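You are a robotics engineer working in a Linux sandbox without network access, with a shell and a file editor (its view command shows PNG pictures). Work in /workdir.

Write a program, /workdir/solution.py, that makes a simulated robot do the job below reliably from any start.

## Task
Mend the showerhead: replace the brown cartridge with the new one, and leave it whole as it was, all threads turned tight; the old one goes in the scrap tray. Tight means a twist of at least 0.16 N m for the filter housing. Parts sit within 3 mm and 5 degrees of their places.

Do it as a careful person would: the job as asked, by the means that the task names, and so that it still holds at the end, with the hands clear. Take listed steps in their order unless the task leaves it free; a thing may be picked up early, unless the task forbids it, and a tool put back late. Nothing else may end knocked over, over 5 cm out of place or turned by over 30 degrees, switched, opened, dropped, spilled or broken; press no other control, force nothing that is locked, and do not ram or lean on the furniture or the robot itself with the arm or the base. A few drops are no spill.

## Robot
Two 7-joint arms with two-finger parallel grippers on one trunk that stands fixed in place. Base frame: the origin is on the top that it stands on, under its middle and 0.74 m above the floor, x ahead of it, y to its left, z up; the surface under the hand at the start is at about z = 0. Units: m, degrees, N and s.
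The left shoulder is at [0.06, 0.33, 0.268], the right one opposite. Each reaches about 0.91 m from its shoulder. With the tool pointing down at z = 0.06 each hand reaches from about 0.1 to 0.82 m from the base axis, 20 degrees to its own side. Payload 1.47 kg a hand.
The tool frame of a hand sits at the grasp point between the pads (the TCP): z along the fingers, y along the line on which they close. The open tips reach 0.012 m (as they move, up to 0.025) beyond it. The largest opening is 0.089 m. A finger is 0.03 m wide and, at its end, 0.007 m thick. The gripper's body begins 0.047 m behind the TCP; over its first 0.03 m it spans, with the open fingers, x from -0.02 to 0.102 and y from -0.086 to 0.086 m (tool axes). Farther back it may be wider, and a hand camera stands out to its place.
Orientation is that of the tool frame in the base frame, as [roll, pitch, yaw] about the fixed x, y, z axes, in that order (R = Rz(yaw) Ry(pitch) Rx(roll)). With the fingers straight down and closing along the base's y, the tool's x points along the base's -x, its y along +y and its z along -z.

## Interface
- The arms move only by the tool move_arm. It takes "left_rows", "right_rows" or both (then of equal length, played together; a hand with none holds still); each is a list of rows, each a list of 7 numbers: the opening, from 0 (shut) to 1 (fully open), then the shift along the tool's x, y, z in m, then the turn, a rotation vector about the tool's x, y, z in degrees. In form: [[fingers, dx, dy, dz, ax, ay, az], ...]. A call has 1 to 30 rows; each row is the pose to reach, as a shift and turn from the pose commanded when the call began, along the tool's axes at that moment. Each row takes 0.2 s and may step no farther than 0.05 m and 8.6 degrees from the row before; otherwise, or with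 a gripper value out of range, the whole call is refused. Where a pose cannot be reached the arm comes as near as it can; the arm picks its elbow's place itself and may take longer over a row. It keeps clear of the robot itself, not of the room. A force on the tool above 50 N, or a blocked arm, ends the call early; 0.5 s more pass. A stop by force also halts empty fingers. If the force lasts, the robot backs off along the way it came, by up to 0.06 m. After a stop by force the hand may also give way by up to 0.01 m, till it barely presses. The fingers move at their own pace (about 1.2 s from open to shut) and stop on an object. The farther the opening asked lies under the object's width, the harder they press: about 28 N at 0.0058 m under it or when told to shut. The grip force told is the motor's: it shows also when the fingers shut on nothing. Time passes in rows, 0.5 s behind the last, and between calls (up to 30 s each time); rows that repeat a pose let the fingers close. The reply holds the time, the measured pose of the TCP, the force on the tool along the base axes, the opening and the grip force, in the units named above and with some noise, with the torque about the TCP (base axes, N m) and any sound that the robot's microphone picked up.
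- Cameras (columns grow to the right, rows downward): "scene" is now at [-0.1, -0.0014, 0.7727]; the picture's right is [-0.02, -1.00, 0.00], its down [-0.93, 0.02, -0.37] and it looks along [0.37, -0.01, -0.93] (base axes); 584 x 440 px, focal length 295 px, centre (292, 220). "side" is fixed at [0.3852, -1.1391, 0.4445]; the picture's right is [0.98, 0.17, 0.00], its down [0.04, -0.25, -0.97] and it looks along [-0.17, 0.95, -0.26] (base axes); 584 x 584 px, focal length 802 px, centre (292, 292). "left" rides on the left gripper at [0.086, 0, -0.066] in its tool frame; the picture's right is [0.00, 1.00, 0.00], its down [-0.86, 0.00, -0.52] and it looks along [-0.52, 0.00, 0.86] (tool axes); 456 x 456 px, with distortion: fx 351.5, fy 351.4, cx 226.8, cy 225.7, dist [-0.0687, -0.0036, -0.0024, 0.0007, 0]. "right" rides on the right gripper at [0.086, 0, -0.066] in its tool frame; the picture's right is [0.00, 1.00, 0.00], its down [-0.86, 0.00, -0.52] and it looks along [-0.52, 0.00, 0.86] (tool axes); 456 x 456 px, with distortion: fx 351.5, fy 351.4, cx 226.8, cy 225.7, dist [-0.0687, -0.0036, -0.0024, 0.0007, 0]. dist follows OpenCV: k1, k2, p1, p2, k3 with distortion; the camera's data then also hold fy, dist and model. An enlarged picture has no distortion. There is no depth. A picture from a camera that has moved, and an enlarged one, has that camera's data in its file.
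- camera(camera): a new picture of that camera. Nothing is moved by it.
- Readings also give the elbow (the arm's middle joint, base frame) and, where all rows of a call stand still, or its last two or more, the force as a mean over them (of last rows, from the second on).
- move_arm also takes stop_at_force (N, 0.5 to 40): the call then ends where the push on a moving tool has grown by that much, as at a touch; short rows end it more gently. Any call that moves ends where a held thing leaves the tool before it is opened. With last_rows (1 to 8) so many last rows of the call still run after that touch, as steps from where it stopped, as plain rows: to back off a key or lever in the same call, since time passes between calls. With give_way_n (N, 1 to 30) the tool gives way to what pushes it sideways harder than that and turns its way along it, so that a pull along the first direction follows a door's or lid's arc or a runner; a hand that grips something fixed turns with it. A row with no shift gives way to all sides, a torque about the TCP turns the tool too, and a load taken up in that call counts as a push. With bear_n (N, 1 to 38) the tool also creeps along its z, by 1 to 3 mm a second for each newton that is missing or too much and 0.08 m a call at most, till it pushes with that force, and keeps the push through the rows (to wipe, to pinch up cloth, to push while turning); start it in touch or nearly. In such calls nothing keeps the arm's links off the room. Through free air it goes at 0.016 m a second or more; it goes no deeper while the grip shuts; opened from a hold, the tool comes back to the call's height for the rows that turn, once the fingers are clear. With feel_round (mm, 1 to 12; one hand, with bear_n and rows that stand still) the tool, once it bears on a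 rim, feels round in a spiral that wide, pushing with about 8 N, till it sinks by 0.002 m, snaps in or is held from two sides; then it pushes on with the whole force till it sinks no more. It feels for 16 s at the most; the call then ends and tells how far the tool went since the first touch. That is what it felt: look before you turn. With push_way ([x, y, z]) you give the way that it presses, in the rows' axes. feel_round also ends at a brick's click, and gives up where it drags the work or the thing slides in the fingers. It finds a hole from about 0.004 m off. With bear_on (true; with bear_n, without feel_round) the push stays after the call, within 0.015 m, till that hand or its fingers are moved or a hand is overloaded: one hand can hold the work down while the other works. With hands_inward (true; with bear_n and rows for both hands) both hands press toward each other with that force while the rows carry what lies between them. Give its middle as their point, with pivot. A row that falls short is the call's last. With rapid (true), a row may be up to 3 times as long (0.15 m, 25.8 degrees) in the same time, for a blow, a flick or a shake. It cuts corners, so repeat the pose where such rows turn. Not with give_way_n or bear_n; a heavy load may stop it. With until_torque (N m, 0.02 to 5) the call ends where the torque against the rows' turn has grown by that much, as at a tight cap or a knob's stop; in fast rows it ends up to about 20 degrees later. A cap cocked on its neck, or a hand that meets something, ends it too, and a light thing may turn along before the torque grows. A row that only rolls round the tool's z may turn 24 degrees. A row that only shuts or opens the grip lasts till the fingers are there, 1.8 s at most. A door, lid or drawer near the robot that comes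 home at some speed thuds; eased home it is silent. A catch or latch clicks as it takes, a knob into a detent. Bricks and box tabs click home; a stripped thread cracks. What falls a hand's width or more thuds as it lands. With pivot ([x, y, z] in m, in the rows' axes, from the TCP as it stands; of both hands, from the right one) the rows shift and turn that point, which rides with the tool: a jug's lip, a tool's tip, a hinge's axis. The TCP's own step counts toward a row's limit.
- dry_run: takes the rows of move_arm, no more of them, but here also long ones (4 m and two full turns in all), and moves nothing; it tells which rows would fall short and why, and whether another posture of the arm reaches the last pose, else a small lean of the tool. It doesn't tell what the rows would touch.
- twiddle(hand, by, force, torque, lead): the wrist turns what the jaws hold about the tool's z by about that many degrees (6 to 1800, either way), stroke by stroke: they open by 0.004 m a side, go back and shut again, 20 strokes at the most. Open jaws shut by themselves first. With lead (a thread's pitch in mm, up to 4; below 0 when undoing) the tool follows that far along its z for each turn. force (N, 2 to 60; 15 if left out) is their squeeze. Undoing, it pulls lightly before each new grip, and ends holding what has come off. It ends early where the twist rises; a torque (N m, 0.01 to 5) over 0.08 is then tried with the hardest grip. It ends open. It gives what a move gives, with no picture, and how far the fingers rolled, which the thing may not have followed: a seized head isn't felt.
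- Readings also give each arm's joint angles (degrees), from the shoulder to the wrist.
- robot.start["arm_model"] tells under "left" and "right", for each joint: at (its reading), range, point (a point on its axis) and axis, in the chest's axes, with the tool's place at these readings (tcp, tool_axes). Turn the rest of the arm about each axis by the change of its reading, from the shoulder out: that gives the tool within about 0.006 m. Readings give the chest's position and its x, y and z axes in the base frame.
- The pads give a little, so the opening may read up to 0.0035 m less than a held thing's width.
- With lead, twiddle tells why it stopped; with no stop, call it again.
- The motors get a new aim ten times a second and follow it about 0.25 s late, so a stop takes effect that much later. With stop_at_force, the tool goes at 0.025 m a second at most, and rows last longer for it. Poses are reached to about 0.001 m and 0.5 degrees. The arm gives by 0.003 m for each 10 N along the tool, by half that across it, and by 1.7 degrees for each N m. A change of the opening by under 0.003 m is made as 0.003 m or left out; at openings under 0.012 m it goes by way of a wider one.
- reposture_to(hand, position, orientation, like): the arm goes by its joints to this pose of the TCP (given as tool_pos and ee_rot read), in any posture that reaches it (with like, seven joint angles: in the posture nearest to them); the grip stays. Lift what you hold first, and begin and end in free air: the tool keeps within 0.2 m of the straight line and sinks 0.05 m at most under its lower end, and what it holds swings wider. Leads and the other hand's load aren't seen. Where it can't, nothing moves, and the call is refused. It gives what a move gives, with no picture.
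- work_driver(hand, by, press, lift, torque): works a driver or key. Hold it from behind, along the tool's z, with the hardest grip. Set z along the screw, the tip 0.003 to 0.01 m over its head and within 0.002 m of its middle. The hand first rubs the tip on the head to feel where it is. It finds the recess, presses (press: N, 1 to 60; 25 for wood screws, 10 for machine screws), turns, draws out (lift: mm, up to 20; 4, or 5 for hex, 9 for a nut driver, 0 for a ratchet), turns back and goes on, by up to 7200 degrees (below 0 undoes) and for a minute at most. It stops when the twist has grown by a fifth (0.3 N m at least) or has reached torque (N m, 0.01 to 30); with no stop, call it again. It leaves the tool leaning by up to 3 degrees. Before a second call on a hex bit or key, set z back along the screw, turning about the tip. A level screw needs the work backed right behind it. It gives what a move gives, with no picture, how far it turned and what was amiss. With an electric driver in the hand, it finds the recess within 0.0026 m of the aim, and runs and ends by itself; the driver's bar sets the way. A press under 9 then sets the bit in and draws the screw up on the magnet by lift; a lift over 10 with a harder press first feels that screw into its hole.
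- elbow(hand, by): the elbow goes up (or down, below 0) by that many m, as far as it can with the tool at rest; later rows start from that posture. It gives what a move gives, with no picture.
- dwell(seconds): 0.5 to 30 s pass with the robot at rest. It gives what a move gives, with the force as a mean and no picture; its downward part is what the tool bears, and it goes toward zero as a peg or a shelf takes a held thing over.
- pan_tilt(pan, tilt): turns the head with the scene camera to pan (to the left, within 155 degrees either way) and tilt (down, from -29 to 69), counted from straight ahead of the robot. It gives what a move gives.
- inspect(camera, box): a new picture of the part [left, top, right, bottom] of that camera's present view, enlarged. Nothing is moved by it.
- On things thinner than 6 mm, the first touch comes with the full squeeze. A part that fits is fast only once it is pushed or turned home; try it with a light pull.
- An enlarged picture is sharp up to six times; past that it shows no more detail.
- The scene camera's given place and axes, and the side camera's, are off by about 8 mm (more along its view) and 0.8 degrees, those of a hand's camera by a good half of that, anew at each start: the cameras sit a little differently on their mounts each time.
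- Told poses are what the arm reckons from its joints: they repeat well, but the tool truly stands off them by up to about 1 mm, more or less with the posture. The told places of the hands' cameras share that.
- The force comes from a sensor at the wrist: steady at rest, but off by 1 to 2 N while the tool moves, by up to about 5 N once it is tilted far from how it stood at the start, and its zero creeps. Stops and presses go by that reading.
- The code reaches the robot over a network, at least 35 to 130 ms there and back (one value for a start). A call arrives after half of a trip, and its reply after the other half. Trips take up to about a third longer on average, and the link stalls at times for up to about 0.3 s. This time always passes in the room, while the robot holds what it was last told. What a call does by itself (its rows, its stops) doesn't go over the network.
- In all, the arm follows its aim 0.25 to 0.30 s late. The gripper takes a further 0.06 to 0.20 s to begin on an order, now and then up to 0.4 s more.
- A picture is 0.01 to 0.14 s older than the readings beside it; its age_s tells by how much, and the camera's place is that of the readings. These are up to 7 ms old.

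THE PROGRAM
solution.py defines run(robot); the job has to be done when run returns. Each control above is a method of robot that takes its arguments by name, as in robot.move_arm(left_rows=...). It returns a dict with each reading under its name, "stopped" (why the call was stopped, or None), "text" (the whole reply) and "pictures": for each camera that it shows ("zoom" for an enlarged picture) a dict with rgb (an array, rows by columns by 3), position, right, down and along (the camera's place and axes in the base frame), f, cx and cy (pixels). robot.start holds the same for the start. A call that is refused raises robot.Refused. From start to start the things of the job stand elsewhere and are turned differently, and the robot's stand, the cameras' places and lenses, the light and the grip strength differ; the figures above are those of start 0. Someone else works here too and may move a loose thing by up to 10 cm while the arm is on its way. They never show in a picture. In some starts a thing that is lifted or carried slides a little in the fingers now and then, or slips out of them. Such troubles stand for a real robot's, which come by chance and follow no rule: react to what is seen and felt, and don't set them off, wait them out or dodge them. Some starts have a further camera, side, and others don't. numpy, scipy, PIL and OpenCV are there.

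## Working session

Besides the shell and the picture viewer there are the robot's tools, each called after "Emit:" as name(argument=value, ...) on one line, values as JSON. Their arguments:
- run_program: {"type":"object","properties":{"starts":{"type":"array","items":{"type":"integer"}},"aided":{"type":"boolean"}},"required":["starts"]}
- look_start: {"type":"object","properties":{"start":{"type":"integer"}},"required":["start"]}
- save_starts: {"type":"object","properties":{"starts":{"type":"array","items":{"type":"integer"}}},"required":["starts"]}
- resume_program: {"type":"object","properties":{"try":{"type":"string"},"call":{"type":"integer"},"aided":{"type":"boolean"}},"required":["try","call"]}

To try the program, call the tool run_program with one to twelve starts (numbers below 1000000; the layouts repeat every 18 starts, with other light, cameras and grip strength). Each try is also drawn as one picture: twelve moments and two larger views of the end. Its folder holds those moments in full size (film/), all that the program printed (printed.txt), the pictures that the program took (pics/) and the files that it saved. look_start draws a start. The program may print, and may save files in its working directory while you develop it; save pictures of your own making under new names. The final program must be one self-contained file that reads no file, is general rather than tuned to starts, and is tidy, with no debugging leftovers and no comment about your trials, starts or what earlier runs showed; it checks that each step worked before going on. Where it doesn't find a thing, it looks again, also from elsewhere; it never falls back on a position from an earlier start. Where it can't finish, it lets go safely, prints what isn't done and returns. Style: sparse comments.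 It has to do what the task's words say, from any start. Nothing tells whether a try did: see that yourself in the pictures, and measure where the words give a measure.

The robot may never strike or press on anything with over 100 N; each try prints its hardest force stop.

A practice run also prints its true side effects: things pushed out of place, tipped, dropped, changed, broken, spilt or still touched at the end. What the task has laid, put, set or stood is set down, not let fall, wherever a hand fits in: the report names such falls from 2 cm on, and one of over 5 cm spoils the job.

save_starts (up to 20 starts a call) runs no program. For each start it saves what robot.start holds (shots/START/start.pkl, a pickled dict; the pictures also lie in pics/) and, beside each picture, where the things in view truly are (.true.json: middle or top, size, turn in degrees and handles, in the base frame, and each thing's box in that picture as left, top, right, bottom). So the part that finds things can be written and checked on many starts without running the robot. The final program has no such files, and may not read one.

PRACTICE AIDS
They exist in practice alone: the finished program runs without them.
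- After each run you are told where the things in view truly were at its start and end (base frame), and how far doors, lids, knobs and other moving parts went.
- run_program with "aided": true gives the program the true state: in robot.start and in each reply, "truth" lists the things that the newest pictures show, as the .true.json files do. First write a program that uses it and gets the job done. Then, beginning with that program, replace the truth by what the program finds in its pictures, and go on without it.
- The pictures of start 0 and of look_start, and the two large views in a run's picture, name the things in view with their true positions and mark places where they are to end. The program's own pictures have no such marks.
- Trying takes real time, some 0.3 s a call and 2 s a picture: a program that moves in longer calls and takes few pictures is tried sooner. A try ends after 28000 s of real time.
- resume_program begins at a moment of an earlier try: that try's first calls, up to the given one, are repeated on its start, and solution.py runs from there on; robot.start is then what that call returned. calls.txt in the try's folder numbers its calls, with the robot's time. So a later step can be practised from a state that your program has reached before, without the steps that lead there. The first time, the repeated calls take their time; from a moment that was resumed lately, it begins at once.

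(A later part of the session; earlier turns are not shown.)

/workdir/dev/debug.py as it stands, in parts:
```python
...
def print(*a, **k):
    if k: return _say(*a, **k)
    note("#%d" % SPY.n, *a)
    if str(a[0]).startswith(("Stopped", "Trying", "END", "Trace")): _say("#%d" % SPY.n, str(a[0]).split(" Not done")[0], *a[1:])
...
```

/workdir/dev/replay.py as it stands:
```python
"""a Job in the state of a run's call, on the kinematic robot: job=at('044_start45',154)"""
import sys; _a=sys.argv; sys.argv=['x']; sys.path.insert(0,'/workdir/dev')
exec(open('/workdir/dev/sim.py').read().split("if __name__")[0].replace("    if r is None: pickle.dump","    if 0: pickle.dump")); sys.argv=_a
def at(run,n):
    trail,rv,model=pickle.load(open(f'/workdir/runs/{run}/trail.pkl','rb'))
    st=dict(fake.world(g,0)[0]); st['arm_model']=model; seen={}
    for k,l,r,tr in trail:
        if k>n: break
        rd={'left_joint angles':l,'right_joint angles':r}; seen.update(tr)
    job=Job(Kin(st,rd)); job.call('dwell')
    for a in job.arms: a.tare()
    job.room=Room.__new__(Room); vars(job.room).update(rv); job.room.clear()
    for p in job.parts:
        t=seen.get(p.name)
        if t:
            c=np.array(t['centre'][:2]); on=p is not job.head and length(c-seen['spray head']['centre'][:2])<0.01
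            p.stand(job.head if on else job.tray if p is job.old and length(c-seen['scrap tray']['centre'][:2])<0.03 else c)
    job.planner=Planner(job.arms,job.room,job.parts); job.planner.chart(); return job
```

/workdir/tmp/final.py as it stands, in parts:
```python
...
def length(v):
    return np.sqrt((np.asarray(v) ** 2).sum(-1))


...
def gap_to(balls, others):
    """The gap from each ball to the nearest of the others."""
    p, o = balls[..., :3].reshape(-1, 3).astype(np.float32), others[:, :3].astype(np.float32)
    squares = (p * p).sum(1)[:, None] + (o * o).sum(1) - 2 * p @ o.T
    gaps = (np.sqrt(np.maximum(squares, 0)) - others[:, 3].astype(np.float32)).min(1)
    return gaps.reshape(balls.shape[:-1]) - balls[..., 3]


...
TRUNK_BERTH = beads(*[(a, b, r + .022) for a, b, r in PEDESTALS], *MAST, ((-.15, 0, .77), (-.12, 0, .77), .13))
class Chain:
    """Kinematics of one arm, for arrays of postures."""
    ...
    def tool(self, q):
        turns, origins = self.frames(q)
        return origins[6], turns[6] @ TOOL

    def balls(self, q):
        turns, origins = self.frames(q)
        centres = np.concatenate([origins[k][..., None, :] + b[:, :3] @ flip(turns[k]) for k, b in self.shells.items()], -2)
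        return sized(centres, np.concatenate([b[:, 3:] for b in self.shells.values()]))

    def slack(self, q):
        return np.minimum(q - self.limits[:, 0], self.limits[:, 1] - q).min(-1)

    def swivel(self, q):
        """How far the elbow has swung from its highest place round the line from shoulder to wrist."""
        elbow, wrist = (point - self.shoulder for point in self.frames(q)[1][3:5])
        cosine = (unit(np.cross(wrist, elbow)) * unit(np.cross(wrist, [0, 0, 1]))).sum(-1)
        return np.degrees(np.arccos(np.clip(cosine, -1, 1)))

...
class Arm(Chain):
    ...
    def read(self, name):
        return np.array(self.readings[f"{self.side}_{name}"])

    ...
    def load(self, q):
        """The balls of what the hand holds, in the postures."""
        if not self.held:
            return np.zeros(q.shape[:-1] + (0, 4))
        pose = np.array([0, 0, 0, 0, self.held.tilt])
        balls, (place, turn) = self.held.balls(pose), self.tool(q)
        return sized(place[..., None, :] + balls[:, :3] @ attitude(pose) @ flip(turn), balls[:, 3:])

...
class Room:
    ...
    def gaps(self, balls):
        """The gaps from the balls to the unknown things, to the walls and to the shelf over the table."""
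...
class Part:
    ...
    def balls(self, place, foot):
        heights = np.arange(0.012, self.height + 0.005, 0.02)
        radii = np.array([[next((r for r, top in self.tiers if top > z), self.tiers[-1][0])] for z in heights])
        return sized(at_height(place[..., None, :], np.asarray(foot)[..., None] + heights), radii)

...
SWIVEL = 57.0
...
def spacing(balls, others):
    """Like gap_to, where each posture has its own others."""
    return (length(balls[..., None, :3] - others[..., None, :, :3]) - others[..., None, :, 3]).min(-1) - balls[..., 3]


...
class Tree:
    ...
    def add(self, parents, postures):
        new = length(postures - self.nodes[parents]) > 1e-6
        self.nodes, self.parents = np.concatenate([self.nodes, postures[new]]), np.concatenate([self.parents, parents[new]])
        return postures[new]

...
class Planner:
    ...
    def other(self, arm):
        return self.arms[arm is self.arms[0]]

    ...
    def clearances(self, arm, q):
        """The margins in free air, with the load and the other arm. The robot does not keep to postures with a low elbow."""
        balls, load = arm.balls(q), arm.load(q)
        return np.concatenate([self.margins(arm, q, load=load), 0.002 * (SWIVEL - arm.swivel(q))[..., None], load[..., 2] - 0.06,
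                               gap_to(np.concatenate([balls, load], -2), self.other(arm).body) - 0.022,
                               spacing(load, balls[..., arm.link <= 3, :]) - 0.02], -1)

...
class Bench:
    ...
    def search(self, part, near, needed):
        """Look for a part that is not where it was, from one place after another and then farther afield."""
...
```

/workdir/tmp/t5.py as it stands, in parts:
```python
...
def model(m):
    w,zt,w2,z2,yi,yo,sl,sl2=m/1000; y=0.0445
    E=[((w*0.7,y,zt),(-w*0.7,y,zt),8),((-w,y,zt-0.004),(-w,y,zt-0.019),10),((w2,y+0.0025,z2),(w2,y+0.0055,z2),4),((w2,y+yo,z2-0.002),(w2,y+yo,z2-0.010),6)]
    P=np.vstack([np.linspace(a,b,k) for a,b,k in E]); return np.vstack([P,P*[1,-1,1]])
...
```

```bash
cd /workdir/dev && cat > ../tmp/r1.py <<'E'
exec(open('/workdir/dev/replay.py').read())
import glob,re
ref=[];ok=[]
for d in sorted(glob.glob('/workdir/runs/04[0-9]_*')+glob.glob('/workdir/runs/03[5-9]_*')):
    try: tr,_,model=pickle.load(open(d+'/trail.pkl','rb'))
    except Exception: continue
    for line in open(d+'/log.txt'):
        m=re.search(r'REFUSED reposture_to (.*) (left|right) L (\[.*?\]) R (\[.*?\]) like (\[.*?\])',line)
        if m: ref.append((d[-12:],m[2],*[np.array(eval(m[i])) for i in (3,4,5)],m[1]))
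    for (k0,l0,r0,_),(k,l,r,_) in zip(tr,tr[1:]):
        for s,a,b in (('left',l0,l),('right',r0,r)):
            if abs(np.array(a)-b).max()>5: ok.append((s,np.array(b)))
C={s:Chain(s,model[s]['range']) for s in ('left','right')}
print(C['left'].limits.T)
def feat(s,q):
    c=C[s]; b=c.balls(q); far,near,mov=b[c.link>=5],b[c.link<=2],b[c.link>=2]
    hand=b[c.link==6]
    return np.array([spacing(far,near).min(),gap_to(mov,TRUNK_BERTH).min(),spacing(hand,b[(c.link==3)|(c.link==4)]).min(),c.slack(q)/1000,c.swivel(q)/1000])
seen=set()
print(len(ref),len(ok))
for d,s,l,r,q,why in ref:
    key=(s,tuple((q//10).astype(int)))
    if key in seen: continue
    seen.add(key)
    o='left' if s=='right' else 'right'
    g=gap_to(C[s].balls(q),C[o].balls(l if o=='left' else r)).min()
    print(d,s[0],q.round().astype(int),(1000*feat(s,q)).round().astype(int),'other',int(1000*g),C[s].tool(q)[0].round(2))
Q=np.array([q for s,q in ok]); fl=Q[:,5]<0
print('accepted flipped',fl.sum(),'of',len(Q))
F=np.array([feat(s,q) for s,q in ok if q[5]<0])*1000
print(np.percentile(F,[0,2,10,50],axis=0).round())
F=np.array([feat(s,q) for s,q in ok[::5] if q[5]>0])*1000
print(np.percentile(F,[0,2,10,50],axis=0).round())
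pickle.dump((ref,ok),open('/workdir/tmp/ref.pkl','wb'))
E
python ../tmp/r1.py
```

```text
[[-175. -116. -175.   -3. -175.  -95. -175.]
 [ 175.  118.  175.  181.  175.  178.  175.]]
91 12327
/039_start60 r [ 55  14  47 122 118 -32   8] [207  30  69  58  10] other 44 [0.13 0.16 0.17]
/039_start79 r [ 101   25 -121  107   -6  114  101] [212  89  62  54  30] other 59 [ 0.32 -0.43  0.37]
/040_start60 r [ 64   6  33 128 147 -40  49] [185  31  68  28   3] other 50 [0.13 0.04 0.15]
/041_start60 l [ -16  -25   26  143 -106  -18   60] [162  89  66  38  13] other 437 [0.47 0.12 0.29]
/041_start60 l [ -10  -23   25  132 -108  -34   50] [187  89  68  49  12] other 415 [0.42 0.03 0.36]
/042_start42 r [ 84 -23 -13 137  98  -5  58] [240  89  67  44   6] other 75 [0.31 0.1  0.36]
/042_start42 r [ 82  -9 -15 130  77  15  60] [262  88  66  52   3] other 90 [0.29 0.19 0.33]
/042_start42 r [ 69 -10   1 125  85  14  32] [262  88  71  56   0] other 89 [0.27 0.21 0.38]
/042_start42 r [ 79 -24 -15 136  84  17  32] [258  89  71  46   8] other 64 [0.29 0.14 0.4 ]
/042_start42 r [ 92 -22 -21 136  82  15  32] [258  89  71  45  10] other 99 [0.24 0.16 0.38]
/042_start42 r [ 84 -11 -18 130  89   8  58] [260  88  67  51   4] other 118 [0.32 0.16 0.33]
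/042_start42 r [ 74 -22 -15 136  93   8  34] [257  89  71  45   7] other 157 [0.36 0.1  0.37]
/042_start47 l [ 42  48  41  73 -13 112  24] [260  92  71  66  30] other 38 [ 0.21 -0.1   0.16]
/042_start47 r [132 -24 -50 136 -24  76 -12] [255  75  65  44  21] other 38 [ 0.16 -0.02  0.19]
/042_start60 r [ 90 -18 -15 136  87   3  44] [255  89  69  44   6] other 71 [0.25 0.16 0.34]
/043_start42 r [110 -13 -26 134  95  -6  62] [240  88  66  47   7] other 86 [0.22 0.18 0.31]
/043_start42 r [ 98 -15 -20 136  95  -4  70] [242  88  65  45   6] other 85 [0.26 0.15 0.31]
/043_start42 r [111 -30 -20 163  92  -4  64] [167  39  66  18  11] other 236 [0.12 0.05 0.18]
/043_start42 r [ 94  -9 -21 137  72  19  37] [253  88  70  44   4] other 90 [0.21 0.17 0.25]
/043_start42 r [ 62 -32 -21 139  66  23  14] [248  90  69  42  15] other 158 [0.42 0.   0.42]
/043_start42 l [ 48  34  32  81 -16  74 -52] [262  39  61  84  18] other 48 [ 0.25 -0.23  0.18]
/043_start45 l [  87   14  -31  106 -100  -22  -53] [227  86  61  73   8] other 43 [ 0.25 -0.28  0.31]
/043_start47 r [ 92 -15 -14 137 -11  71 -24] [253  75  64  44   4] other 37 [ 0.16 -0.02  0.19]
/043_start47 l [ 48  38  32  77  -9 106 -10] [262  84  65  72  20] other 43 [ 0.2  -0.12  0.19]
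/043_start49 r [-12 -42  42 139  73  12  38] [199  91  70  42  36] other 144 [ 0.48 -0.09  0.45]
/044_start39 l [  9 -16  49 121 -88 -16 -86] [225  88  62  60  15] other 98 [ 0.21 -0.23  0.41]
/044_start39 l [ -3 -13  52 124 -99 -21 -90] [199  88  62  57  12] other 89 [ 0.28 -0.18  0.34]
/044_start39 l [ -15  -17   70  126 -114  -34  -93] [165  89  63  55  18] other 148 [ 0.18 -0.15  0.25]
/044_start39 l [ -12  -31   64  151 -100  -27  -63] [98 69 61 30 29] other 236 [ 0.21 -0.04  0.14]
/044_start39 l [ -22  -19   67  127 -119  -39  -94] [158  89  63  54  20] other 131 [ 0.23 -0.1   0.25]
/044_start39 l [ -19  -19   65  128 -117  -38  -96] [159  89  63  54  19] other 133 [ 0.23 -0.11  0.25]
/044_start39 r [  64  -16 -117  100  -79   14  -43] [262  88  62  58  16] other 297 [ 0.44 -0.9   0.45]
/044_start39 r [109 -27 -41 148  98 -39 -17] [179  89  64  32  20] other 37 [ 0.38 -0.06  0.24]
/044_start42 r [ 95 -11 -14 133  94  -3  62] [245  88  66  48   3] other 94 [0.22 0.18 0.31]
/044_start42 r [120   2 -38 115  87   5  38] [257  51  70  55   2] other 99 [0.2  0.28 0.36]
/044_start42 r [108   0 -27 117  83   5  37] [258  74  70  64   0] other 81 [0.22 0.27 0.36]
/044_start47 l [ 4 -9 51 96  5 94 11] [262  88  69  84  10] other 45 [ 0.28 -0.03  0.38]
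/044_start47 l [  5 -37  44 143 -81 -24 -18] [159  91  64  38  31] other 139 [ 0.23 -0.13  0.34]
/044_start52 l [ -6 -31 -32 144  87 -19 144] [219  90  62  31  20] other 91 [0.33 0.73 0.34]
/044_start52 l [  9 -27 -54 135  98 -35 127] [209  89  61  46  25] other 98 [0.23 0.78 0.29]
/044_start52 l [ 15 -32 -61 154  97 -15 142] [181  90  62  27  29] other 102 [0.29 0.65 0.14]
045_start112 l [ 10 -18  69 127  -9  84   3] [183  58  68  54  19] other 49 [0.18 0.03 0.22]
045_start112 l [ 12 -20  65 129  -7  80  -4] [187  68  66  52  20] other 37 [0.19 0.02 0.21]
045_start112 l [ 24 -20  57 128  -4  82  12] [192  46  69  54  20] other 43 [0.15 0.01 0.23]
045_start112 l [ -3   6  98 118 -19  87  -4] [217  34  66  63   7] other 44 [ 0.11 -0.04  0.22]
045_start112 l [  4 -36 -39 144 118 -37 -45] [179  90  62  37  28] other 391 [0.27 0.66 0.25]
047_start134 r [-24 -19  87  90  19  90  12] [262  68  69  88  26] other 47 [0.17 0.14 0.38]
047_start134 l [ 64 -32  20 144  -2  56  67] [210  72  65  37  14] other 1 [ 0.13 -0.03  0.26]
047_start134 l [ 84 -34  28 159 -25  71  68] [132   1  65  22  17] other 95 [0.1  0.09 0.18]
047_start134 l [ 62 -40  25 128   8  48  63] [255  10  66  53  28] other -3 [ 0.05 -0.1   0.46]
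047_start134 l [ 54 -35  15 142   6  76 132] [172  90  61  40  13] other -32 [0.16 0.05 0.26]
047_start134 l [ 47 -54  12 145  11  87 132] [123  93  61  36  21] other -13 [0.14 0.12 0.3 ]
047_start134 l [ 91 -25   1 141 -16  68 108] [220  37  61  40   1] other 43 [ 0.1  -0.    0.23]
047_start135 l [ 125   20  -69  107 -110  -15  -44] [232  71  62  50  21] other 47 [ 0.26 -0.27  0.3 ]
047_start135 l [  93  -18  -25  127 -111  -19  -54] [227  89  61  54  10] other 122 [ 0.11 -0.17  0.41]
047_start139 r [  15  -24   37  136 -113  -36  116] [158  89  61  45  17] other 118 [0.17 0.1  0.29]
047_start139 r [  29   -6   27  145 -110  -41  143] [141  46  62  32   3] other 112 [0.08 0.06 0.19]
047_start141 l [ 127   29  -81  108   33   69 -132] [262  90  68  43  32] other 44 [ 0.32 -0.11  0.22]
048_start147 r [  38   34 -128  123  -87   -6  -38] [250  90  62  47  36] other 158 [ 0.23 -0.87  0.46]
048_start147 r [  38   32 -111  112  -61    0  -22] [262  90  64  64  38] other 164 [ 0.4  -0.85  0.51]
048_start148 l [  7 -42 -20 151 107  -9  19] [187  91  70  30  19] other 394 [0.44 0.51 0.34]
048_start149 l [149 -38 -33 152 158 -63 -96] [122  41  63  17  24] other 35 [0.05 0.17 0.19]
048_start149 l [ 149  -38  -33  152  158  -63 -132] [114  28  67  17  24] other 35 [0.05 0.17 0.19]
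048_start152 l [149 -32 -37 152 150 -70 156] [108  20  60  19  22] other 35 [0.1  0.17 0.19]
048_start152 l [129 -26 -24 150 157 -66 144] [98 20 62 18 12] other 48 [0.1  0.17 0.19]
048_start167 l [132  16 -44 137 151 -62 144] [177  33  62  24  11] other 57 [0.21 0.14 0.16]
048_start167 l [ 19 -22  69 121 140 -54 117] [172  30  61  34  24] other 38 [ 0.22 -0.02  0.35]
048_start167 l [-18 -12 109 137 143 -60 140] [72 29 62 32 12] other 62 [0.23 0.1  0.2 ]
048_start167 l [-13 -14 103 137 144 -59 138] [73 30 62 30 14] other 52 [0.22 0.1  0.2 ]
048_start167 l [ 19 -21  71 129 139 -50 123] [147  22  61  36  22] other 48 [ 0.22 -0.01  0.3 ]
048_start167 l [ 58 -16  39 134 146 -41  97] [160  13  62  29  11] other 104 [ 0.15 -0.02  0.25]
048_start167 l [ 148   30  -95  122 -146  -65    0] [185  75  65  27  33] other 30 [0.15 0.02 0.19]
048_start167 l [ -32  -30   85  122 -146  -65    0] [111  75  65  29  33] other 30 [0.15 0.02 0.19]
048_start167 l [ -35  -43   79  124 -135  -72  -24] [91 69 59 23 47] other 37 [0.15 0.02 0.19]
048_start167 r [ 64 -43  57 169 -66 128 154] [48 49 61 12 37] other 91 [ 0.17 -0.23  0.46]
accepted flipped 1377 of 12327
[[ 24.  13.  49.  10.   0.]
 [ 52.  24.  55.  14.   1.]
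 [103.  32.  59.  19.   6.]
 [151.  77.  63.  27.  28.]]
[[ 35.  12.  45.   8.   0.]
 [111.  22.  61.  21.   0.]
 [167.  31.  61.  31.   2.]
 [252.  88.  64.  54.  15.]]
```

```bash
cd /workdir/dev && cat > ../tmp/r1.py <<'E'
exec(open('/workdir/dev/replay.py').read())
job=at('048_start167',484); P=job.planner; L,R=job.arms
print([(p.name,p.place) for p in job.parts])
goal=np.array([58,15,24,106,-7,60,24.])
def parts(arm,q):
    b=arm.balls(q); mv=b[arm.link>=2]; n=len(mv); g=P.room.gaps(mv)-0.01
    return dict(self=spacing(b[arm.link>=5],b[arm.link<=2]).min()-0.018,trunk=gap_to(mv,TRUNK_BERTH).min()-0.008,things=g[:n].min(),wall=g[n:2*n].min(),shelf=g[2*n:].min(),l1=P.room.gaps(b[arm.link==1]).min()+0.002,other=gap_to(b,P.other(arm).body).min()-0.022,sw=0.002*(SWIVEL-arm.swivel(q)),all=P.clearances(arm,q).min())
for q in np.linspace(R.q,goal,9): print(q.round(),R.tool(q)[0].round(2),{k:int(v*1000) for k,v in parts(R,q).items()})
tr=pickle.load(open('/workdir/runs/048_start167/trail.pkl','rb'))[0]
for k,l,r,_ in tr:
    if 409<k<424 or 498<k<513: r=np.array(r); print(k,r.round(),R.tool(r)[0].round(2),{k:int(v*1000) for k,v in parts(R,r).items()})
E
python ../tmp/r1.py
```

```text
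[('spray head', array([0.279, 0.189])), ('filter housing', array([0.069, 0.159])), ('vitamin cartridge', array([0.158, 0.189])), ('brown cartridge', array([0.29 , 0.368])), ('new cartridge', array([0.279, 0.189])), ('scrap tray', array([0.29 , 0.368]))]
[ 35. -33.  87. 107.  13.  95. 130.] [-0.19 -0.04  0.26] {'self': 192, 'trunk': 34, 'things': 41, 'wall': 122, 'shelf': 45, 'l1': 33, 'other': 284, 'sw': 37, 'all': 33}
[ 38. -27.  79. 107.  11.  91. 117.] [-0.17  0.    0.3 ] {'self': 214, 'trunk': -25, 'things': 36, 'wall': 115, 'shelf': 25, 'l1': 37, 'other': 249, 'sw': 48, 'all': -25}
[ 41. -21.  71. 107.   8.  86. 104.] [-0.14  0.04  0.32] {'self': 220, 'trunk': -25, 'things': 20, 'wall': 109, 'shelf': 10, 'l1': 41, 'other': 213, 'sw': 63, 'all': -25}
[ 44. -15.  63. 106.   6.  82.  90.] [-0.1   0.08  0.33] {'self': 236, 'trunk': -68, 'things': 33, 'wall': 105, 'shelf': 3, 'l1': 44, 'other': 170, 'sw': 79, 'all': -68}
[ 47.  -9.  55. 106.   3.  78.  77.] [-0.05  0.11  0.33] {'self': 244, 'trunk': -40, 'things': 72, 'wall': 104, 'shelf': 2, 'l1': 48, 'other': 126, 'sw': 95, 'all': -40}
[ 49.  -3.  48. 106.   1.  73.  64.] [-0.    0.15  0.31] {'self': 244, 'trunk': 15, 'things': 125, 'wall': 102, 'shelf': 6, 'l1': 52, 'other': 88, 'sw': 108, 'all': 6}
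[ 52.   3.  40. 106.  -2.  69.  51.] [0.05 0.17 0.28] {'self': 244, 'trunk': 40, 'things': 158, 'wall': 98, 'shelf': 13, 'l1': 55, 'other': 65, 'sw': 109, 'all': 13}
[ 55.   9.  32. 106.  -4.  64.  37.] [0.1  0.19 0.24] {'self': 244, 'trunk': 10, 'things': 166, 'wall': 97, 'shelf': 26, 'l1': 59, 'other': 54, 'sw': 103, 'all': 3}
[ 58.  15.  24. 106.  -7.  60.  24.] [0.15 0.2  0.19] {'self': 244, 'trunk': 17, 'things': 127, 'wall': 98, 'shelf': 42, 'l1': 60, 'other': 77, 'sw': 101, 'all': 17}
410 [ 36. -63.  14. 146.  23.  86. 132.] [ 0.14 -0.11  0.33] {'self': 100, 'trunk': 82, 'things': 26, 'wall': 71, 'shelf': 24, 'l1': 34, 'other': 272, 'sw': 44, 'all': 24}
411 [ 32. -55.  26. 141.   4.  91. 111.] [ 0.18 -0.14  0.32] {'self': 86, 'trunk': 85, 'things': 7, 'wall': 95, 'shelf': 11, 'l1': 29, 'other': 255, 'sw': 27, 'all': 7}
412 [ 29. -47.  39. 136. -15.  96.  91.] [ 0.21 -0.16  0.34] {'self': 113, 'trunk': 65, 'things': 34, 'wall': 117, 'shelf': 28, 'l1': 25, 'other': 242, 'sw': 27, 'all': 25}
413 [ 48. -44.  47. 152. -41. 112. 123.] [ 0.2  -0.23  0.37] {'self': 72, 'trunk': 26, 'things': 26, 'wall': 79, 'shelf': 26, 'l1': 50, 'other': 293, 'sw': 39, 'all': 26}
415 [ 68. -44.  40. 156. -39. 127. 115.] [ 0.17 -0.28  0.38] {'self': 61, 'trunk': 25, 'things': 25, 'wall': 25, 'shelf': 20, 'l1': 39, 'other': 334, 'sw': 49, 'all': 20}
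416 [ 74. -46.  48. 150. -40. 132. 104.] [ 0.12 -0.26  0.41] {'self': 59, 'trunk': 24, 'things': 66, 'wall': 22, 'shelf': -27, 'l1': 34, 'other': 361, 'sw': 34, 'all': -27}
417 [ 65. -46.  75. 130. -31. 113. 113.] [-0.03 -0.13  0.38] {'self': 85, 'trunk': 17, 'things': 92, 'wall': 47, 'shelf': 35, 'l1': 37, 'other': 354, 'sw': 14, 'all': 14}
418 [ 42. -50.  90. 115.  -0. 109. 123.] [-0.12 -0.12  0.26] {'self': 93, 'trunk': 48, 'things': 28, 'wall': 94, 'shelf': 74, 'l1': 42, 'other': 330, 'sw': 7, 'all': 7}
419 [ 18. -53. 106. 101.  30. 105. 133.] [-0.24 -0.09  0.14] {'self': 187, 'trunk': 84, 'things': 85, 'wall': 121, 'shelf': 153, 'l1': 13, 'other': 345, 'sw': 10, 'all': 10}
420 [ 35. -33.  87. 107.  13.  95. 130.] [-0.19 -0.04  0.26] {'self': 192, 'trunk': 34, 'things': 42, 'wall': 122, 'shelf': 45, 'l1': 33, 'other': 285, 'sw': 37, 'all': 33}
421 [ 35. -33.  87. 107.  13.  95. 130.] [-0.19 -0.04  0.26] {'self': 192, 'trunk': 34, 'things': 41, 'wall': 122, 'shelf': 46, 'l1': 33, 'other': 284, 'sw': 37, 'all': 33}
422 [ 35. -33.  87. 107.  13.  95. 130.] [-0.2  -0.04  0.26] {'self': 193, 'trunk': 34, 'things': 42, 'wall': 122, 'shelf': 46, 'l1': 33, 'other': 285, 'sw': 37, 'all': 33}
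423 [ 35. -33.  87. 107.  13.  95. 130.] [-0.19 -0.04  0.26] {'self': 192, 'trunk': 34, 'things': 41, 'wall': 122, 'shelf': 45, 'l1': 33, 'other': 284, 'sw': 37, 'all': 33}
499 [ 35. -33.  87. 107.  13.  95. 130.] [-0.19 -0.04  0.26] {'self': 192, 'trunk': 34, 'things': 41, 'wall': 122, 'shelf': 45, 'l1': 33, 'other': 284, 'sw': 37, 'all': 33}
500 [ 56. -36.  79. 128.  -6. 109. 127.] [-0.06 -0.15  0.27] {'self': 35, 'trunk': 30, 'things': 23, 'wall': 75, 'shelf': 20, 'l1': 55, 'other': 340, 'sw': 34, 'all': 20}
501 [ 75. -44.  47. 150. -40. 133. 105.] [ 0.12 -0.26  0.41] {'self': 60, 'trunk': 24, 'things': 67, 'wall': 21, 'shelf': -31, 'l1': 36, 'other': 360, 'sw': 38, 'all': -31}
502 [ 65. -45.  42. 156. -39. 125. 113.] [ 0.17 -0.28  0.38] {'self': 61, 'trunk': 26, 'things': 26, 'wall': 31, 'shelf': 23, 'l1': 38, 'other': 334, 'sw': 43, 'all': 23}
503 [ 44. -43.  40. 137. -11. 113. 112.] [ 0.13 -0.2   0.32] {'self': 35, 'trunk': 25, 'things': 8, 'wall': 77, 'shelf': 9, 'l1': 44, 'other': 312, 'sw': 38, 'all': 8}
504 [ 18. -44.  39. 119.  18. 100. 108.] [ 0.13 -0.04  0.37] {'self': 142, 'trunk': 44, 'things': 74, 'wall': 137, 'shelf': 28, 'l1': 13, 'other': 225, 'sw': 19, 'all': 13}
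505 [ 10. -23.  68. 117.  11.  90.  96.] [0.1  0.03 0.26] {'self': 167, 'trunk': 42, 'things': 73, 'wall': 137, 'shelf': 13, 'l1': 3, 'other': 195, 'sw': 62, 'all': 3}
506 [ 34.  11.  70. 108.  -9.  83.  62.] [-0.01  0.1   0.24] {'self': 243, 'trunk': 21, 'things': 74, 'wall': 100, 'shelf': 33, 'l1': 32, 'other': 93, 'sw': 91, 'all': 21}
507 [ 44.  15.  47. 106.  -3.  86.  65.] [0.06 0.09 0.2 ] {'self': 244, 'trunk': 61, 'things': 121, 'wall': 95, 'shelf': 44, 'l1': 42, 'other': 97, 'sw': 89, 'all': 42}
508 [ 54.  21.  24. 104.   2.  90.  68.] [0.12 0.06 0.16] {'self': 244, 'trunk': 60, 'things': 66, 'wall': 94, 'shelf': 60, 'l1': 52, 'other': 112, 'sw': 96, 'all': 47}
509 [ 57.  15.  25. 106.  -7.  61.  72.] [0.16 0.19 0.19] {'self': 244, 'trunk': 20, 'things': 140, 'wall': 96, 'shelf': 41, 'l1': 59, 'other': 95, 'sw': 100, 'all': 20}
510 [ 57.  14.  25. 107.  -7.  60.  72.] [0.16 0.19 0.19] {'self': 244, 'trunk': 21, 'things': 140, 'wall': 95, 'shelf': 40, 'l1': 59, 'other': 97, 'sw': 101, 'all': 21}
511 [ 57.  15.  25. 106.  -7.  61.  72.] [0.16 0.19 0.19] {'self': 244, 'trunk': 21, 'things': 139, 'wall': 96, 'shelf': 41, 'l1': 59, 'other': 97, 'sw': 100, 'all': 21}
512 [ 57.  15.  25. 106.  -7.  60.  72.] [0.16 0.19 0.19] {'self': 244, 'trunk': 21, 'things': 139, 'wall': 96, 'shelf': 41, 'l1': 59, 'other': 96, 'sw': 101, 'all': 21}
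```

```bash
cd /workdir/dev && cat > ../tmp/r1.py <<'E'
exec(open('/workdir/dev/replay.py').read())
import glob,re
ref,_=pickle.load(open('/workdir/tmp/ref.pkl','rb')); ok=[]
for d in sorted(glob.glob('/workdir/runs/04[1-9]_*')):
    try: tr,_,model=pickle.load(open(d+'/trail.pkl','rb'))
    except Exception: continue
    kinds={int(l.split()[0]):l.split()[3] for l in open(d+'/calls.txt') if l[0].isdigit()}
    for (k0,l0,r0,_),(k,l,r,_) in zip(tr,tr[1:]):
        for s,a,b,o in (('left',l0,l,r),('right',r0,r,l)):
            if abs(np.array(a)-b).max()>5: ok.append((s,np.array(b),np.array(o),kinds.get(k)))
C={s:Chain(s,model[s]['range']) for s in ('left','right')}
def og(s,q,o):
    c,e=C[s],C['left' if s=='right' else 'right']; a,b=c.balls(q),e.balls(o)
    g=length(a[:,None,:3]-b[:,:3])-a[:,None,3]-b[:,3]; i,j=np.unravel_index(g.argmin(),g.shape)
    return int(1000*g.min()),int(c.link[i]),int(e.link[j])
from collections import Counter
A=[og(s,q,o) for s,q,o,k in ok if k=='reposture_to']
print(len(A),sorted(Counter((g//10*10) for g,i,j in A if g<100).items()))
print(sorted(a for a in A if a[0]<50))
R=sorted(set(og(s,q,r if s=='left' else l) for d,s,l,r,q,w in ref))
print([r for r in R if r[0]<80])
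E
python ../tmp/r1.py
```

```text
5429 [(0, 1), (10, 2), (20, 8), (30, 97), (40, 272), (50, 321), (60, 349), (70, 275), (80, 290), (90, 324)]
[(8, 6, 6), (13, 5, 6), (14, 6, 1), (22, 6, 6), (24, 4, 6), (25, 5, 3), (26, 1, 6), (26, 5, 6), (28, 6, 3), (29, 6, 1), (29, 6, 4), (30, 6, 1), (31, 1, 6), (31, 5, 4), (32, 1, 6), (32, 1, 6), (32, 3, 5), (32, 5, 4), (32, 5, 4), (32, 5, 6), (33, 4, 6), (33, 6, 2), (34, 1, 6), (34, 1, 6), (34, 5, 4), (34, 5, 4), (34, 6, 1), (34, 6, 5), (34, 6, 5), (34, 6, 6), (34, 6, 6), (34, 6, 6), (35, 1, 6), (35, 5, 4), (35, 5, 5), (35, 6, 1), (35, 6, 2), (35, 6, 2), (35, 6, 6), (36, 1, 6), (36, 1, 6), (36, 3, 5), (36, 4, 6), (36, 5, 4), (36, 6, 1), (36, 6, 6), (36, 6, 6), (37, 1, 6), (37, 1, 6), (37, 4, 3), (37, 5, 2), (37, 5, 4), (37, 5, 5), (37, 6, 1), (37, 6, 1), (37, 6, 6), (37, 6, 6), (37, 6, 6), (37, 6, 6), (37, 6, 6), (37, 6, 6), (37, 6, 6), (38, 1, 6), (38, 1, 6), (38, 1, 6), (38, 4, 3), (38, 4, 4), (38, 4, 5), (38, 4, 6), (38, 5, 3), (38, 5, 3), (38, 5, 4), (38, 5, 4), (38, 5, 4), (38, 5, 4), (38, 5, 6), (38, 6, 1), (38, 6, 3), (38, 6, 4), (38, 6, 4), (38, 6, 4), (38, 6, 4), (38, 6, 5), (38, 6, 6), (38, 6, 6), (38, 6, 6), (38, 6, 6), (38, 6, 6), (38, 6, 6), (39, 4, 4), (39, 4, 5), (39, 4, 5), (39, 4, 6), (39, 5, 2), (39, 6, 1), (39, 6, 1), (39, 6, 1), (39, 6, 4), (39, 6, 4), (39, 6, 4), (39, 6, 5), (39, 6, 6), (39, 6, 6), (39, 6, 6), (39, 6, 6), (39, 6, 6), (39, 6, 6), (39, 6, 6), (40, 1, 6), (40, 1, 6), (40, 3, 5), (40, 3, 5), (40, 4, 3), (40, 5, 3), (40, 5, 6), (40, 6, 1), (40, 6, 3), (40, 6, 3), (40, 6, 4), (40, 6, 4), (40, 6, 4), (40, 6, 4), (40, 6, 6), (40, 6, 6), (40, 6, 6), (40, 6, 6), (40, 6, 6), (40, 6, 6), (41, 3, 5), (41, 4, 3), (41, 4, 6), (41, 5, 3), (41, 5, 4), (41, 5, 4), (41, 5, 4), (41, 5, 4), (41, 5, 4), (41, 5, 4), (41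, 5, 6), (41, 5, 6), (41, 5, 6), (41, 6, 1), (41, 6, 1), (41, 6, 1), (41, 6, 3), (41, 6, 5), (41, 6, 5), (41, 6, 6), (41, 6, 6), (41, 6, 6), (41, 6, 6), (41, 6, 6), (41, 6, 6), (42, 1, 6), (42, 1, 6), (42, 4, 5), (42, 5, 1), (42, 5, 4), (42, 5, 4), (42, 5, 6), (42, 5, 6), (42, 5, 6), (42, 6, 1), (42, 6, 1), (42, 6, 4), (42, 6, 4), (42, 6, 5), (42, 6, 5), (42, 6, 5), (42, 6, 6), (42, 6, 6), (42, 6, 6), (42, 6, 6), (42, 6, 6), (42, 6, 6), (42, 6, 6), (42, 6, 6), (42, 6, 6), (42, 6, 6), (43, 1, 6), (43, 1, 6), (43, 1, 6), (43, 2, 5), (43, 2, 5), (43, 4, 3), (43, 4, 4), (43, 4, 5), (43, 4, 5), (43, 4, 5), (43, 4, 5), (43, 4, 6), (43, 5, 3), (43, 5, 3), (43, 5, 4), (43, 5, 4), (43, 5, 4), (43, 5, 4), (43, 5, 6), (43, 6, 1), (43, 6, 1), (43, 6, 1), (43, 6, 4), (43, 6, 4), (43, 6, 4), (43, 6, 5), (43, 6, 6), (43, 6, 6), (43, 6, 6), (43, 6, 6), (43, 6, 6), (44, 1, 6), (44, 1, 6), (44, 1, 6), (44, 2, 5), (44, 2, 5), (44, 3, 5), (44, 3, 5), (44, 5, 2), (44, 5, 4), (44, 5, 6), (44, 6, 1), (44, 6, 3), (44, 6, 4), (44, 6, 4), (44, 6, 5), (44, 6, 6), (44, 6, 6), (44, 6, 6), (44, 6, 6), (44, 6, 6), (44, 6, 6), (44, 6, 6), (44, 6, 6), (45, 1, 6), (45, 5, 2), (45, 5, 4), (45, 5, 4), (45, 5, 5), (45, 5, 6), (45, 5, 6), (45, 5, 6), (45, 6, 1), (45, 6, 1), (45, 6, 1), (45, 6, 2), (45, 6, 3), (45, 6, 4), (45, 6, 4), (45, 6, 4), (45, 6, 4), (45, 6, 4), (45, 6, 5), (45, 6, 5), (45, 6, 6), (45, 6, 6), (45, 6, 6), (45, 6, 6), (45, 6, 6), (45, 6, 6), (45, 6, 6), (45, 6, 6), (45, 6, 6), (45, 6, 6), (45, 6, 6), (46, 1, 6), (46, 1, 6), (46, 1, 6), (46, 1, 6), (46, 1, 6), (46, 2, 4), (46, 4, 5), (46, 5, 3), (46, 5, 3), (46, 5, 6), (46, 5, 6), (46, 5, 6), (46, 6, 1), (46, 6, 1), (46, 6, 1), (46, 6, 4), (46, 6, 5), (46, 6, 5), (46, 6, 5), (46, 6, 6), (46, 6, 6), (47, 1, 6), (47, 1, 6), (47, 1, 6), (47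, 1, 6), (47, 1, 6), (47, 4, 3), (47, 4, 4), (47, 4, 4), (47, 5, 4), (47, 5, 4), (47, 5, 4), (47, 5, 6), (47, 5, 6), (47, 5, 6), (47, 5, 6), (47, 5, 6), (47, 5, 6), (47, 6, 1), (47, 6, 1), (47, 6, 2), (47, 6, 3), (47, 6, 6), (47, 6, 6), (47, 6, 6), (47, 6, 6), (47, 6, 6), (47, 6, 6), (47, 6, 6), (47, 6, 6), (48, 1, 6), (48, 2, 5), (48, 4, 5), (48, 4, 5), (48, 4, 6), (48, 4, 6), (48, 4, 6), (48, 5, 1), (48, 5, 1), (48, 5, 3), (48, 5, 6), (48, 6, 1), (48, 6, 1), (48, 6, 1), (48, 6, 1), (48, 6, 2), (48, 6, 2), (48, 6, 4), (48, 6, 6), (48, 6, 6), (48, 6, 6), (48, 6, 6), (48, 6, 6), (48, 6, 6), (48, 6, 6), (48, 6, 6), (48, 6, 6), (48, 6, 6), (48, 6, 6), (48, 6, 6), (48, 6, 6), (49, 1, 6), (49, 1, 6), (49, 1, 6), (49, 1, 6), (49, 2, 5), (49, 5, 1), (49, 5, 2), (49, 5, 3), (49, 5, 3), (49, 5, 4), (49, 5, 4), (49, 5, 4), (49, 5, 4), (49, 5, 4), (49, 5, 4), (49, 5, 5), (49, 6, 1), (49, 6, 1), (49, 6, 1), (49, 6, 2), (49, 6, 3), (49, 6, 3), (49, 6, 4), (49, 6, 4), (49, 6, 4), (49, 6, 4), (49, 6, 4), (49, 6, 4), (49, 6, 6), (49, 6, 6), (49, 6, 6), (49, 6, 6), (49, 6, 6), (49, 6, 6), (49, 6, 6)]
[(-32, 5, 6), (-13, 6, 6), (-3, 6, 4), (1, 6, 6), (30, 5, 6), (33, 5, 2), (35, 5, 4), (35, 5, 6), (36, 5, 2), (37, 2, 5), (37, 4, 5), (37, 5, 2), (37, 5, 4), (37, 5, 6), (38, 2, 5), (38, 5, 2), (38, 6, 4), (39, 2, 5), (43, 4, 4), (43, 5, 3), (43, 5, 6), (43, 6, 6), (44, 3, 4), (44, 5, 6), (44, 6, 1), (45, 6, 5), (46, 6, 4), (47, 4, 6), (47, 6, 4), (48, 4, 5), (48, 5, 6), (48, 6, 4), (49, 5, 4), (50, 6, 6), (52, 6, 6), (57, 6, 6), (59, 2, 6), (62, 6, 6), (64, 6, 6), (71, 6, 6), (75, 6, 6)]
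```

```bash
cd /workdir && for f in $(grep -l "SLIP" runs/0[3-4]*/log.txt); do grep -q "topple\|TOPPLE\|drop" $(dirname $f)/solution.py && grep -q "def drop\|INJECT\|topple" $(dirname $f)/solution.py && continue; grep -H -A1 "SLIP" $f | sed 's/runs.//; s/.log.txt//; s/  */ /g' | cut -c1-190 | grep -v "^--"; done | tail -64
```

```text
042_start42:#352 SLIP right new cartridge hand [ 0.2884 -0.273 0.097 132.4014 45. ] gap 0.0 t 519.3
042_start42- right [('new cartridge', [0.292, -0.266, 0.021], 90, None), ('strainer', [0.039, -0.169, 0.026], 0, None)]
042_start43:#265 SLIP left brown cartridge hand [ 0.123 0.0347 0.2141 240.2482 15.0001] gap 0.0 t 399.1
042_start43- left [('strainer', [0.131, 0.16, 0.026], 0, None), ('brown cartridge', [0.125, 0.041, 0.072], 4, None)]
042_start45:#297 SLIP right new cartridge hand [ 0.0737 0.1673 0.067 -396.0003 45. ] gap 0.0 t 464.1
042_start45- right [('new cartridge', [0.086, 0.157, 0.021], 90, None)]
042_start47:#319 SLIP right brown cartridge hand [ 0.1888 0.0651 0.0992 -221.9303 -37. ] gap 0.0 t 514.9
042_start47- right [('strainer', [0.31, -0.019, 0.026], 0, None), ('brown cartridge', [0.261, 0.011, 0.021], 90, None)]
042_start52:#293 SLIP right new cartridge hand [ 0.1578 -0.0323 0.067 -420.3 45. ] gap 0.0 t 429.6
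042_start52- right [('new cartridge', [0.164, -0.044, 0.021], 90, None), ('strainer', [0.041, 0.16, 0.026], 0, None)]
042_start52:#382 SLIP right new cartridge hand [ 0.2051 0.0813 0.1126 -372. -0. ] gap 0.0 t 554.8
042_start52- right [('new cartridge', [0.209, 0.078, 0.027], 0, None), ('strainer', [0.041, 0.16, 0.026], 0, None)]
042_start60:#322 SLIP left new cartridge hand [ 0.2042 -0.1991 0.067 47.9002 45. ] gap 0.0 t 471.5
042_start60- left [('new cartridge', [0.216, -0.193, 0.021], 90, None), ('strainer', [0.279, -0.17, 0.026], 0, None)]
043_start39:#145 SLIP left filter housing hand [ 0.1096 -0.1516 0.176 24. 0. ] gap 0.0528 t 229.4
043_start39- left [('filter housing', [0.108, -0.152, 0.097], 0, None)]
043_start39:#258 SLIP left brown cartridge hand [ 0.1015 -0.1574 0.1663 -155.9469 15.4001] gap 0.0 t 372.1
043_start39- left [('strainer', [0.219, -0.168, 0.026], 0, None), ('brown cartridge', [0.109, -0.144, 0.073], 28, None)]
043_start42:#352 SLIP right new cartridge hand [ 0.185 -0.11 0.1635 120.0003 0.1 ] gap 0.0 t 534.0
043_start42- right [('new cartridge', [0.097, -0.176, 0.021], 90, None), ('strainer', [0.039, -0.17, 0.026], 0, None)]
043_start43:#265 SLIP left brown cartridge hand [ 0.104 -0.0751 0.0978 312.3218 60. ] gap 0.0 t 408.5
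043_start43- left [('strainer', [0.132, 0.161, 0.026], 0, None), ('brown cartridge', [0.11, -0.084, 0.021], 90, None)]
043_start45:#296 SLIP right new cartridge hand [ 0.0744 0.1691 0.067 -396.3 45. ] gap 0.0 t 454.2
043_start45- right [('new cartridge', [0.085, 0.162, 0.021], 90, None)]
043_start49:#285 SLIP right brown cartridge hand [ 0.1599 -0.0098 0.1154 132.2035 60. ] gap 0.0 t 424.4
043_start49- right [('brown cartridge', [0.189, -0.032, 0.027], 0, None)]
043_start49:#321 SLIP left brown cartridge hand [ 0.1629 -0.0784 0.079 -119.9007 0.4 ] gap 0.0 t 474.6
043_start49- left [('strainer', [0.041, 0.16, 0.026], 0, None), ('brown cartridge', [0.132, -0.14, 0.025], 90, None)]
043_start52:#293 SLIP right new cartridge hand [ 0.157 -0.0325 0.067 -419.9998 45. ] gap 0.0 t 427.4
043_start52- right [('new cartridge', [0.166, -0.044, 0.021], 90, None), ('strainer', [0.04, 0.16, 0.026], 0, None)]
044_start37:#292 SLIP right brown cartridge hand [ 0.2871 -0.1075 0.1662 23.9 15.1 ] gap 0.0557 t 481.1
044_start37- right [('strainer', [0.19, -0.199, 0.026], 0, None), ('brown cartridge', [0.379, -0.046, 0.021], 90, None)]
044_start39:#235 SLIP left brown cartridge hand [ 0.1037 -0.1569 0.1653 -156.4049 15.2004] gap 0.0552 t 354.4
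044_start39- left [('strainer', [0.22, -0.169, 0.026], 0, None), ('brown cartridge', [0.107, -0.15, 0.076], 15, None)]
044_start39:#316 SLIP right new cartridge hand [ 0.2541 -0.4028 0.1633 -179.9998 0.1 ] gap 0.0548 t 464.4
044_start39- right [('new cartridge', [0.255, -0.403, 0.027], 0, None), ('strainer', [0.22, -0.169, 0.026], 0, None)]
044_start42:#342 SLIP left new cartridge hand [ 0.2304 -0.1985 0.1132 144.1 45. ] gap 0.0549 t 551.1
044_start42- left [('new cartridge', [0.211, -0.186, 0.021], 90, None), ('strainer', [0.279, -0.17, 0.026], 0, None)]
044_start47:#323 SLIP right brown cartridge hand [ 0.1583 -0.0225 0.1145 -227.9792 15.3002] gap 0.0552 t 536.4
044_start47- right [('strainer', [0.311, -0.019, 0.026], 0, None), ('brown cartridge', [0.16, -0.025, 0.079], 3, None)]
044_start47:#405 SLIP left new cartridge hand [ 0.1814 -0.245 0.1133 -12.001 -0.2 ] gap 0.0552 t 654.1
044_start47- left [('new cartridge', [0.186, -0.242, 0.027], 0, None), ('strainer', [0.311, -0.019, 0.026], 0, None)]
044_start47:#440 SLIP left new cartridge hand [ 0.1621 -0.0261 0.1133 0.2 -0. ] gap 0.0549 t 705.7
044_start47- left [('new cartridge', [0.153, -0.028, 0.074], 29, None), ('strainer', [0.311, -0.019, 0.026], 0, None)]
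044_start52:#344 SLIP left brown cartridge hand [ 0.2298 0.563 0.097 -246.2 45. ] gap 0.0552 t 502.0
044_start52- left [('strainer', [0.041, 0.159, 0.026], 0, None), ('brown cartridge', [0.267, 0.601, 0.021], 90, None)]
044_start52:#460 SLIP right new cartridge hand [ 0.1574 -0.033 0.067 -420.0005 45. ] gap 0.0548 t 678.7
044_start52- right [('new cartridge', [0.163, -0.046, 0.021], 90, None), ('strainer', [0.041, 0.159, 0.026], 0, None)]
044_start52:#549 SLIP right new cartridge hand [ 0.2134 0.0927 0.1131 -420. -0. ] gap 0.0548 t 815.1
044_start52- right [('new cartridge', [0.212, 0.093, 0.027], 0, None), ('strainer', [0.041, 0.159, 0.026], 0, None)]
045_start110:#467 SLIP left filter housing hand [ 0.0403 -0.1694 0.1482 -575.7997 0.2 ] gap 0.018 t 675.8
045_start110- left [('strainer', [0.161, -0.138, 0.098], 0, None), ('filter housing', [0.042, -0.16, 0.044], 0, None)]
045_start122:#170 SLIP right filter housing hand [ 0.2237 0.1649 0.1758 -144.2005 -0.1 ] gap 0.0375 t 272.4
045_start122- right [('filter housing', [0.224, 0.164, 0.097], 0, None)]
047_start136:#330 SLIP right new cartridge hand [ 0.2337 0.047 0.1123 -228.2 0.1 ] gap 0.0272 t 506.0
047_start136- right [('new cartridge', [0.286, -0.025, 0.021], 90, None), ('strainer', [0.161, -0.05, 0.026], 0, None)]
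047_start139:#182 SLIP right filter housing hand [ 0.2491 0.1297 0.1165 540. -0. ] gap 0.0585 t 306.9
047_start139- right [('filter housing', [0.248, 0.129, 0.097], 0, None)]
048_start143:#278 SLIP right new cartridge hand [ 0.1516 0.1131 0.1132 -318.3002 0.1 ] gap 0.0175 t 420.1
048_start143- right [('new cartridge', [0.141, 0.069, 0.021], 90, None), ('strainer', [0.191, 0.19, 0.026], 0, None)]
048_start143:#501 SLIP right filter housing hand [ 0.1901 -0.0508 0.1381 -324. -0. ] gap 0.0 t 737.2
048_start143- right [('strainer', [0.08, 0.144, 0.098], 1, None), ('filter housing', [0.191, -0.052, 0.044], 0, None)]
048_start152:#485 SLIP right new cartridge hand [ 0.1615 0.0715 0.1131 -287.9 -0.1 ] gap 0.008 t 839.1
048_start152- right [('new cartridge', [0.16, 0.068, 0.027], 0, None), ('strainer', [0.22, 0.129, 0.026], 0, None)]
```

```bash
cd /workdir && awk 'length>120{c++} length>130{d++} END{print c,d}' tmp/final.py; awk 'length>120{print FILENAME":"FNR": "length}' src/*.py | tr '\n' ' ' | sed 's/src\///g'; python -m pyflakes --version; python - <<'E'
import re,ast
s=open('/workdir/tmp/final.py').read(); t=ast.parse(s)
names=set()
for n in ast.walk(t):
    if isinstance(n,(ast.FunctionDef,ast.ClassDef)): names.add(n.name)
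    if isinstance(n,ast.Name) and isinstance(n.ctx,ast.Store): names.add(n.id)
    if isinstance(n,ast.Attribute) and isinstance(n.ctx,ast.Store): names.add(n.attr)
    if isinstance(n,ast.arg): names.add(n.arg)
print([n for n in names if len(re.findall(r'\b'+n+r'\b',s))<2])
for f in ast.walk(t):
    if isinstance(f,ast.FunctionDef):
        st={n.id for n in ast.walk(f) if isinstance(n,ast.Name) and isinstance(n.ctx,ast.Store)}|{a.arg for a in f.args.args}
        ld={n.id for n in ast.walk(f) if isinstance(n,ast.Name) and isinstance(n.ctx,ast.Load)}
        if st-ld-{'_','self'}: print(f.name,st-ld)
E
```

```text
36 3
a_kin.py:134: 121 a_kin.py:177: 124 a_kin.py:229: 121 a_kin.py:375: 128 b_view.py:10: 128 b_view.py:87: 126 c_parts.py:155: 123 d_plan.py:67: 121 d_plan.py:89: 124 d_plan.py:119: 121 d_plan.py:130: 123 d_plan.py:133: 121 d_plan.py:150: 125 d_plan.py:170: 125 d_plan.py:172: 129 d_plan.py:223: 129 d_plan.py:231: 122 d_plan.py:237: 124 d_plan.py:248: 125 d_plan.py:293: 127 d_plan.py:295: 122 d_plan.py:301: 124 d_plan.py:309: 124 d_plan.py:452: 131 e_bench.py:5: 123 e_bench.py:13: 124 e_bench.py:18: 141 e_bench.py:19: 155 e_bench.py:94: 127 e_bench.py:213: 124 e_bench.py:312: 124 f_job.py:66: 122 f_job.py:75: 122 f_job.py:113: 123 f_job.py:150: 124 f_job.py:180: 123 ['__post_init__', '__getitem__', '__len__', 'run']
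python3.13: No module named pyflakes
```

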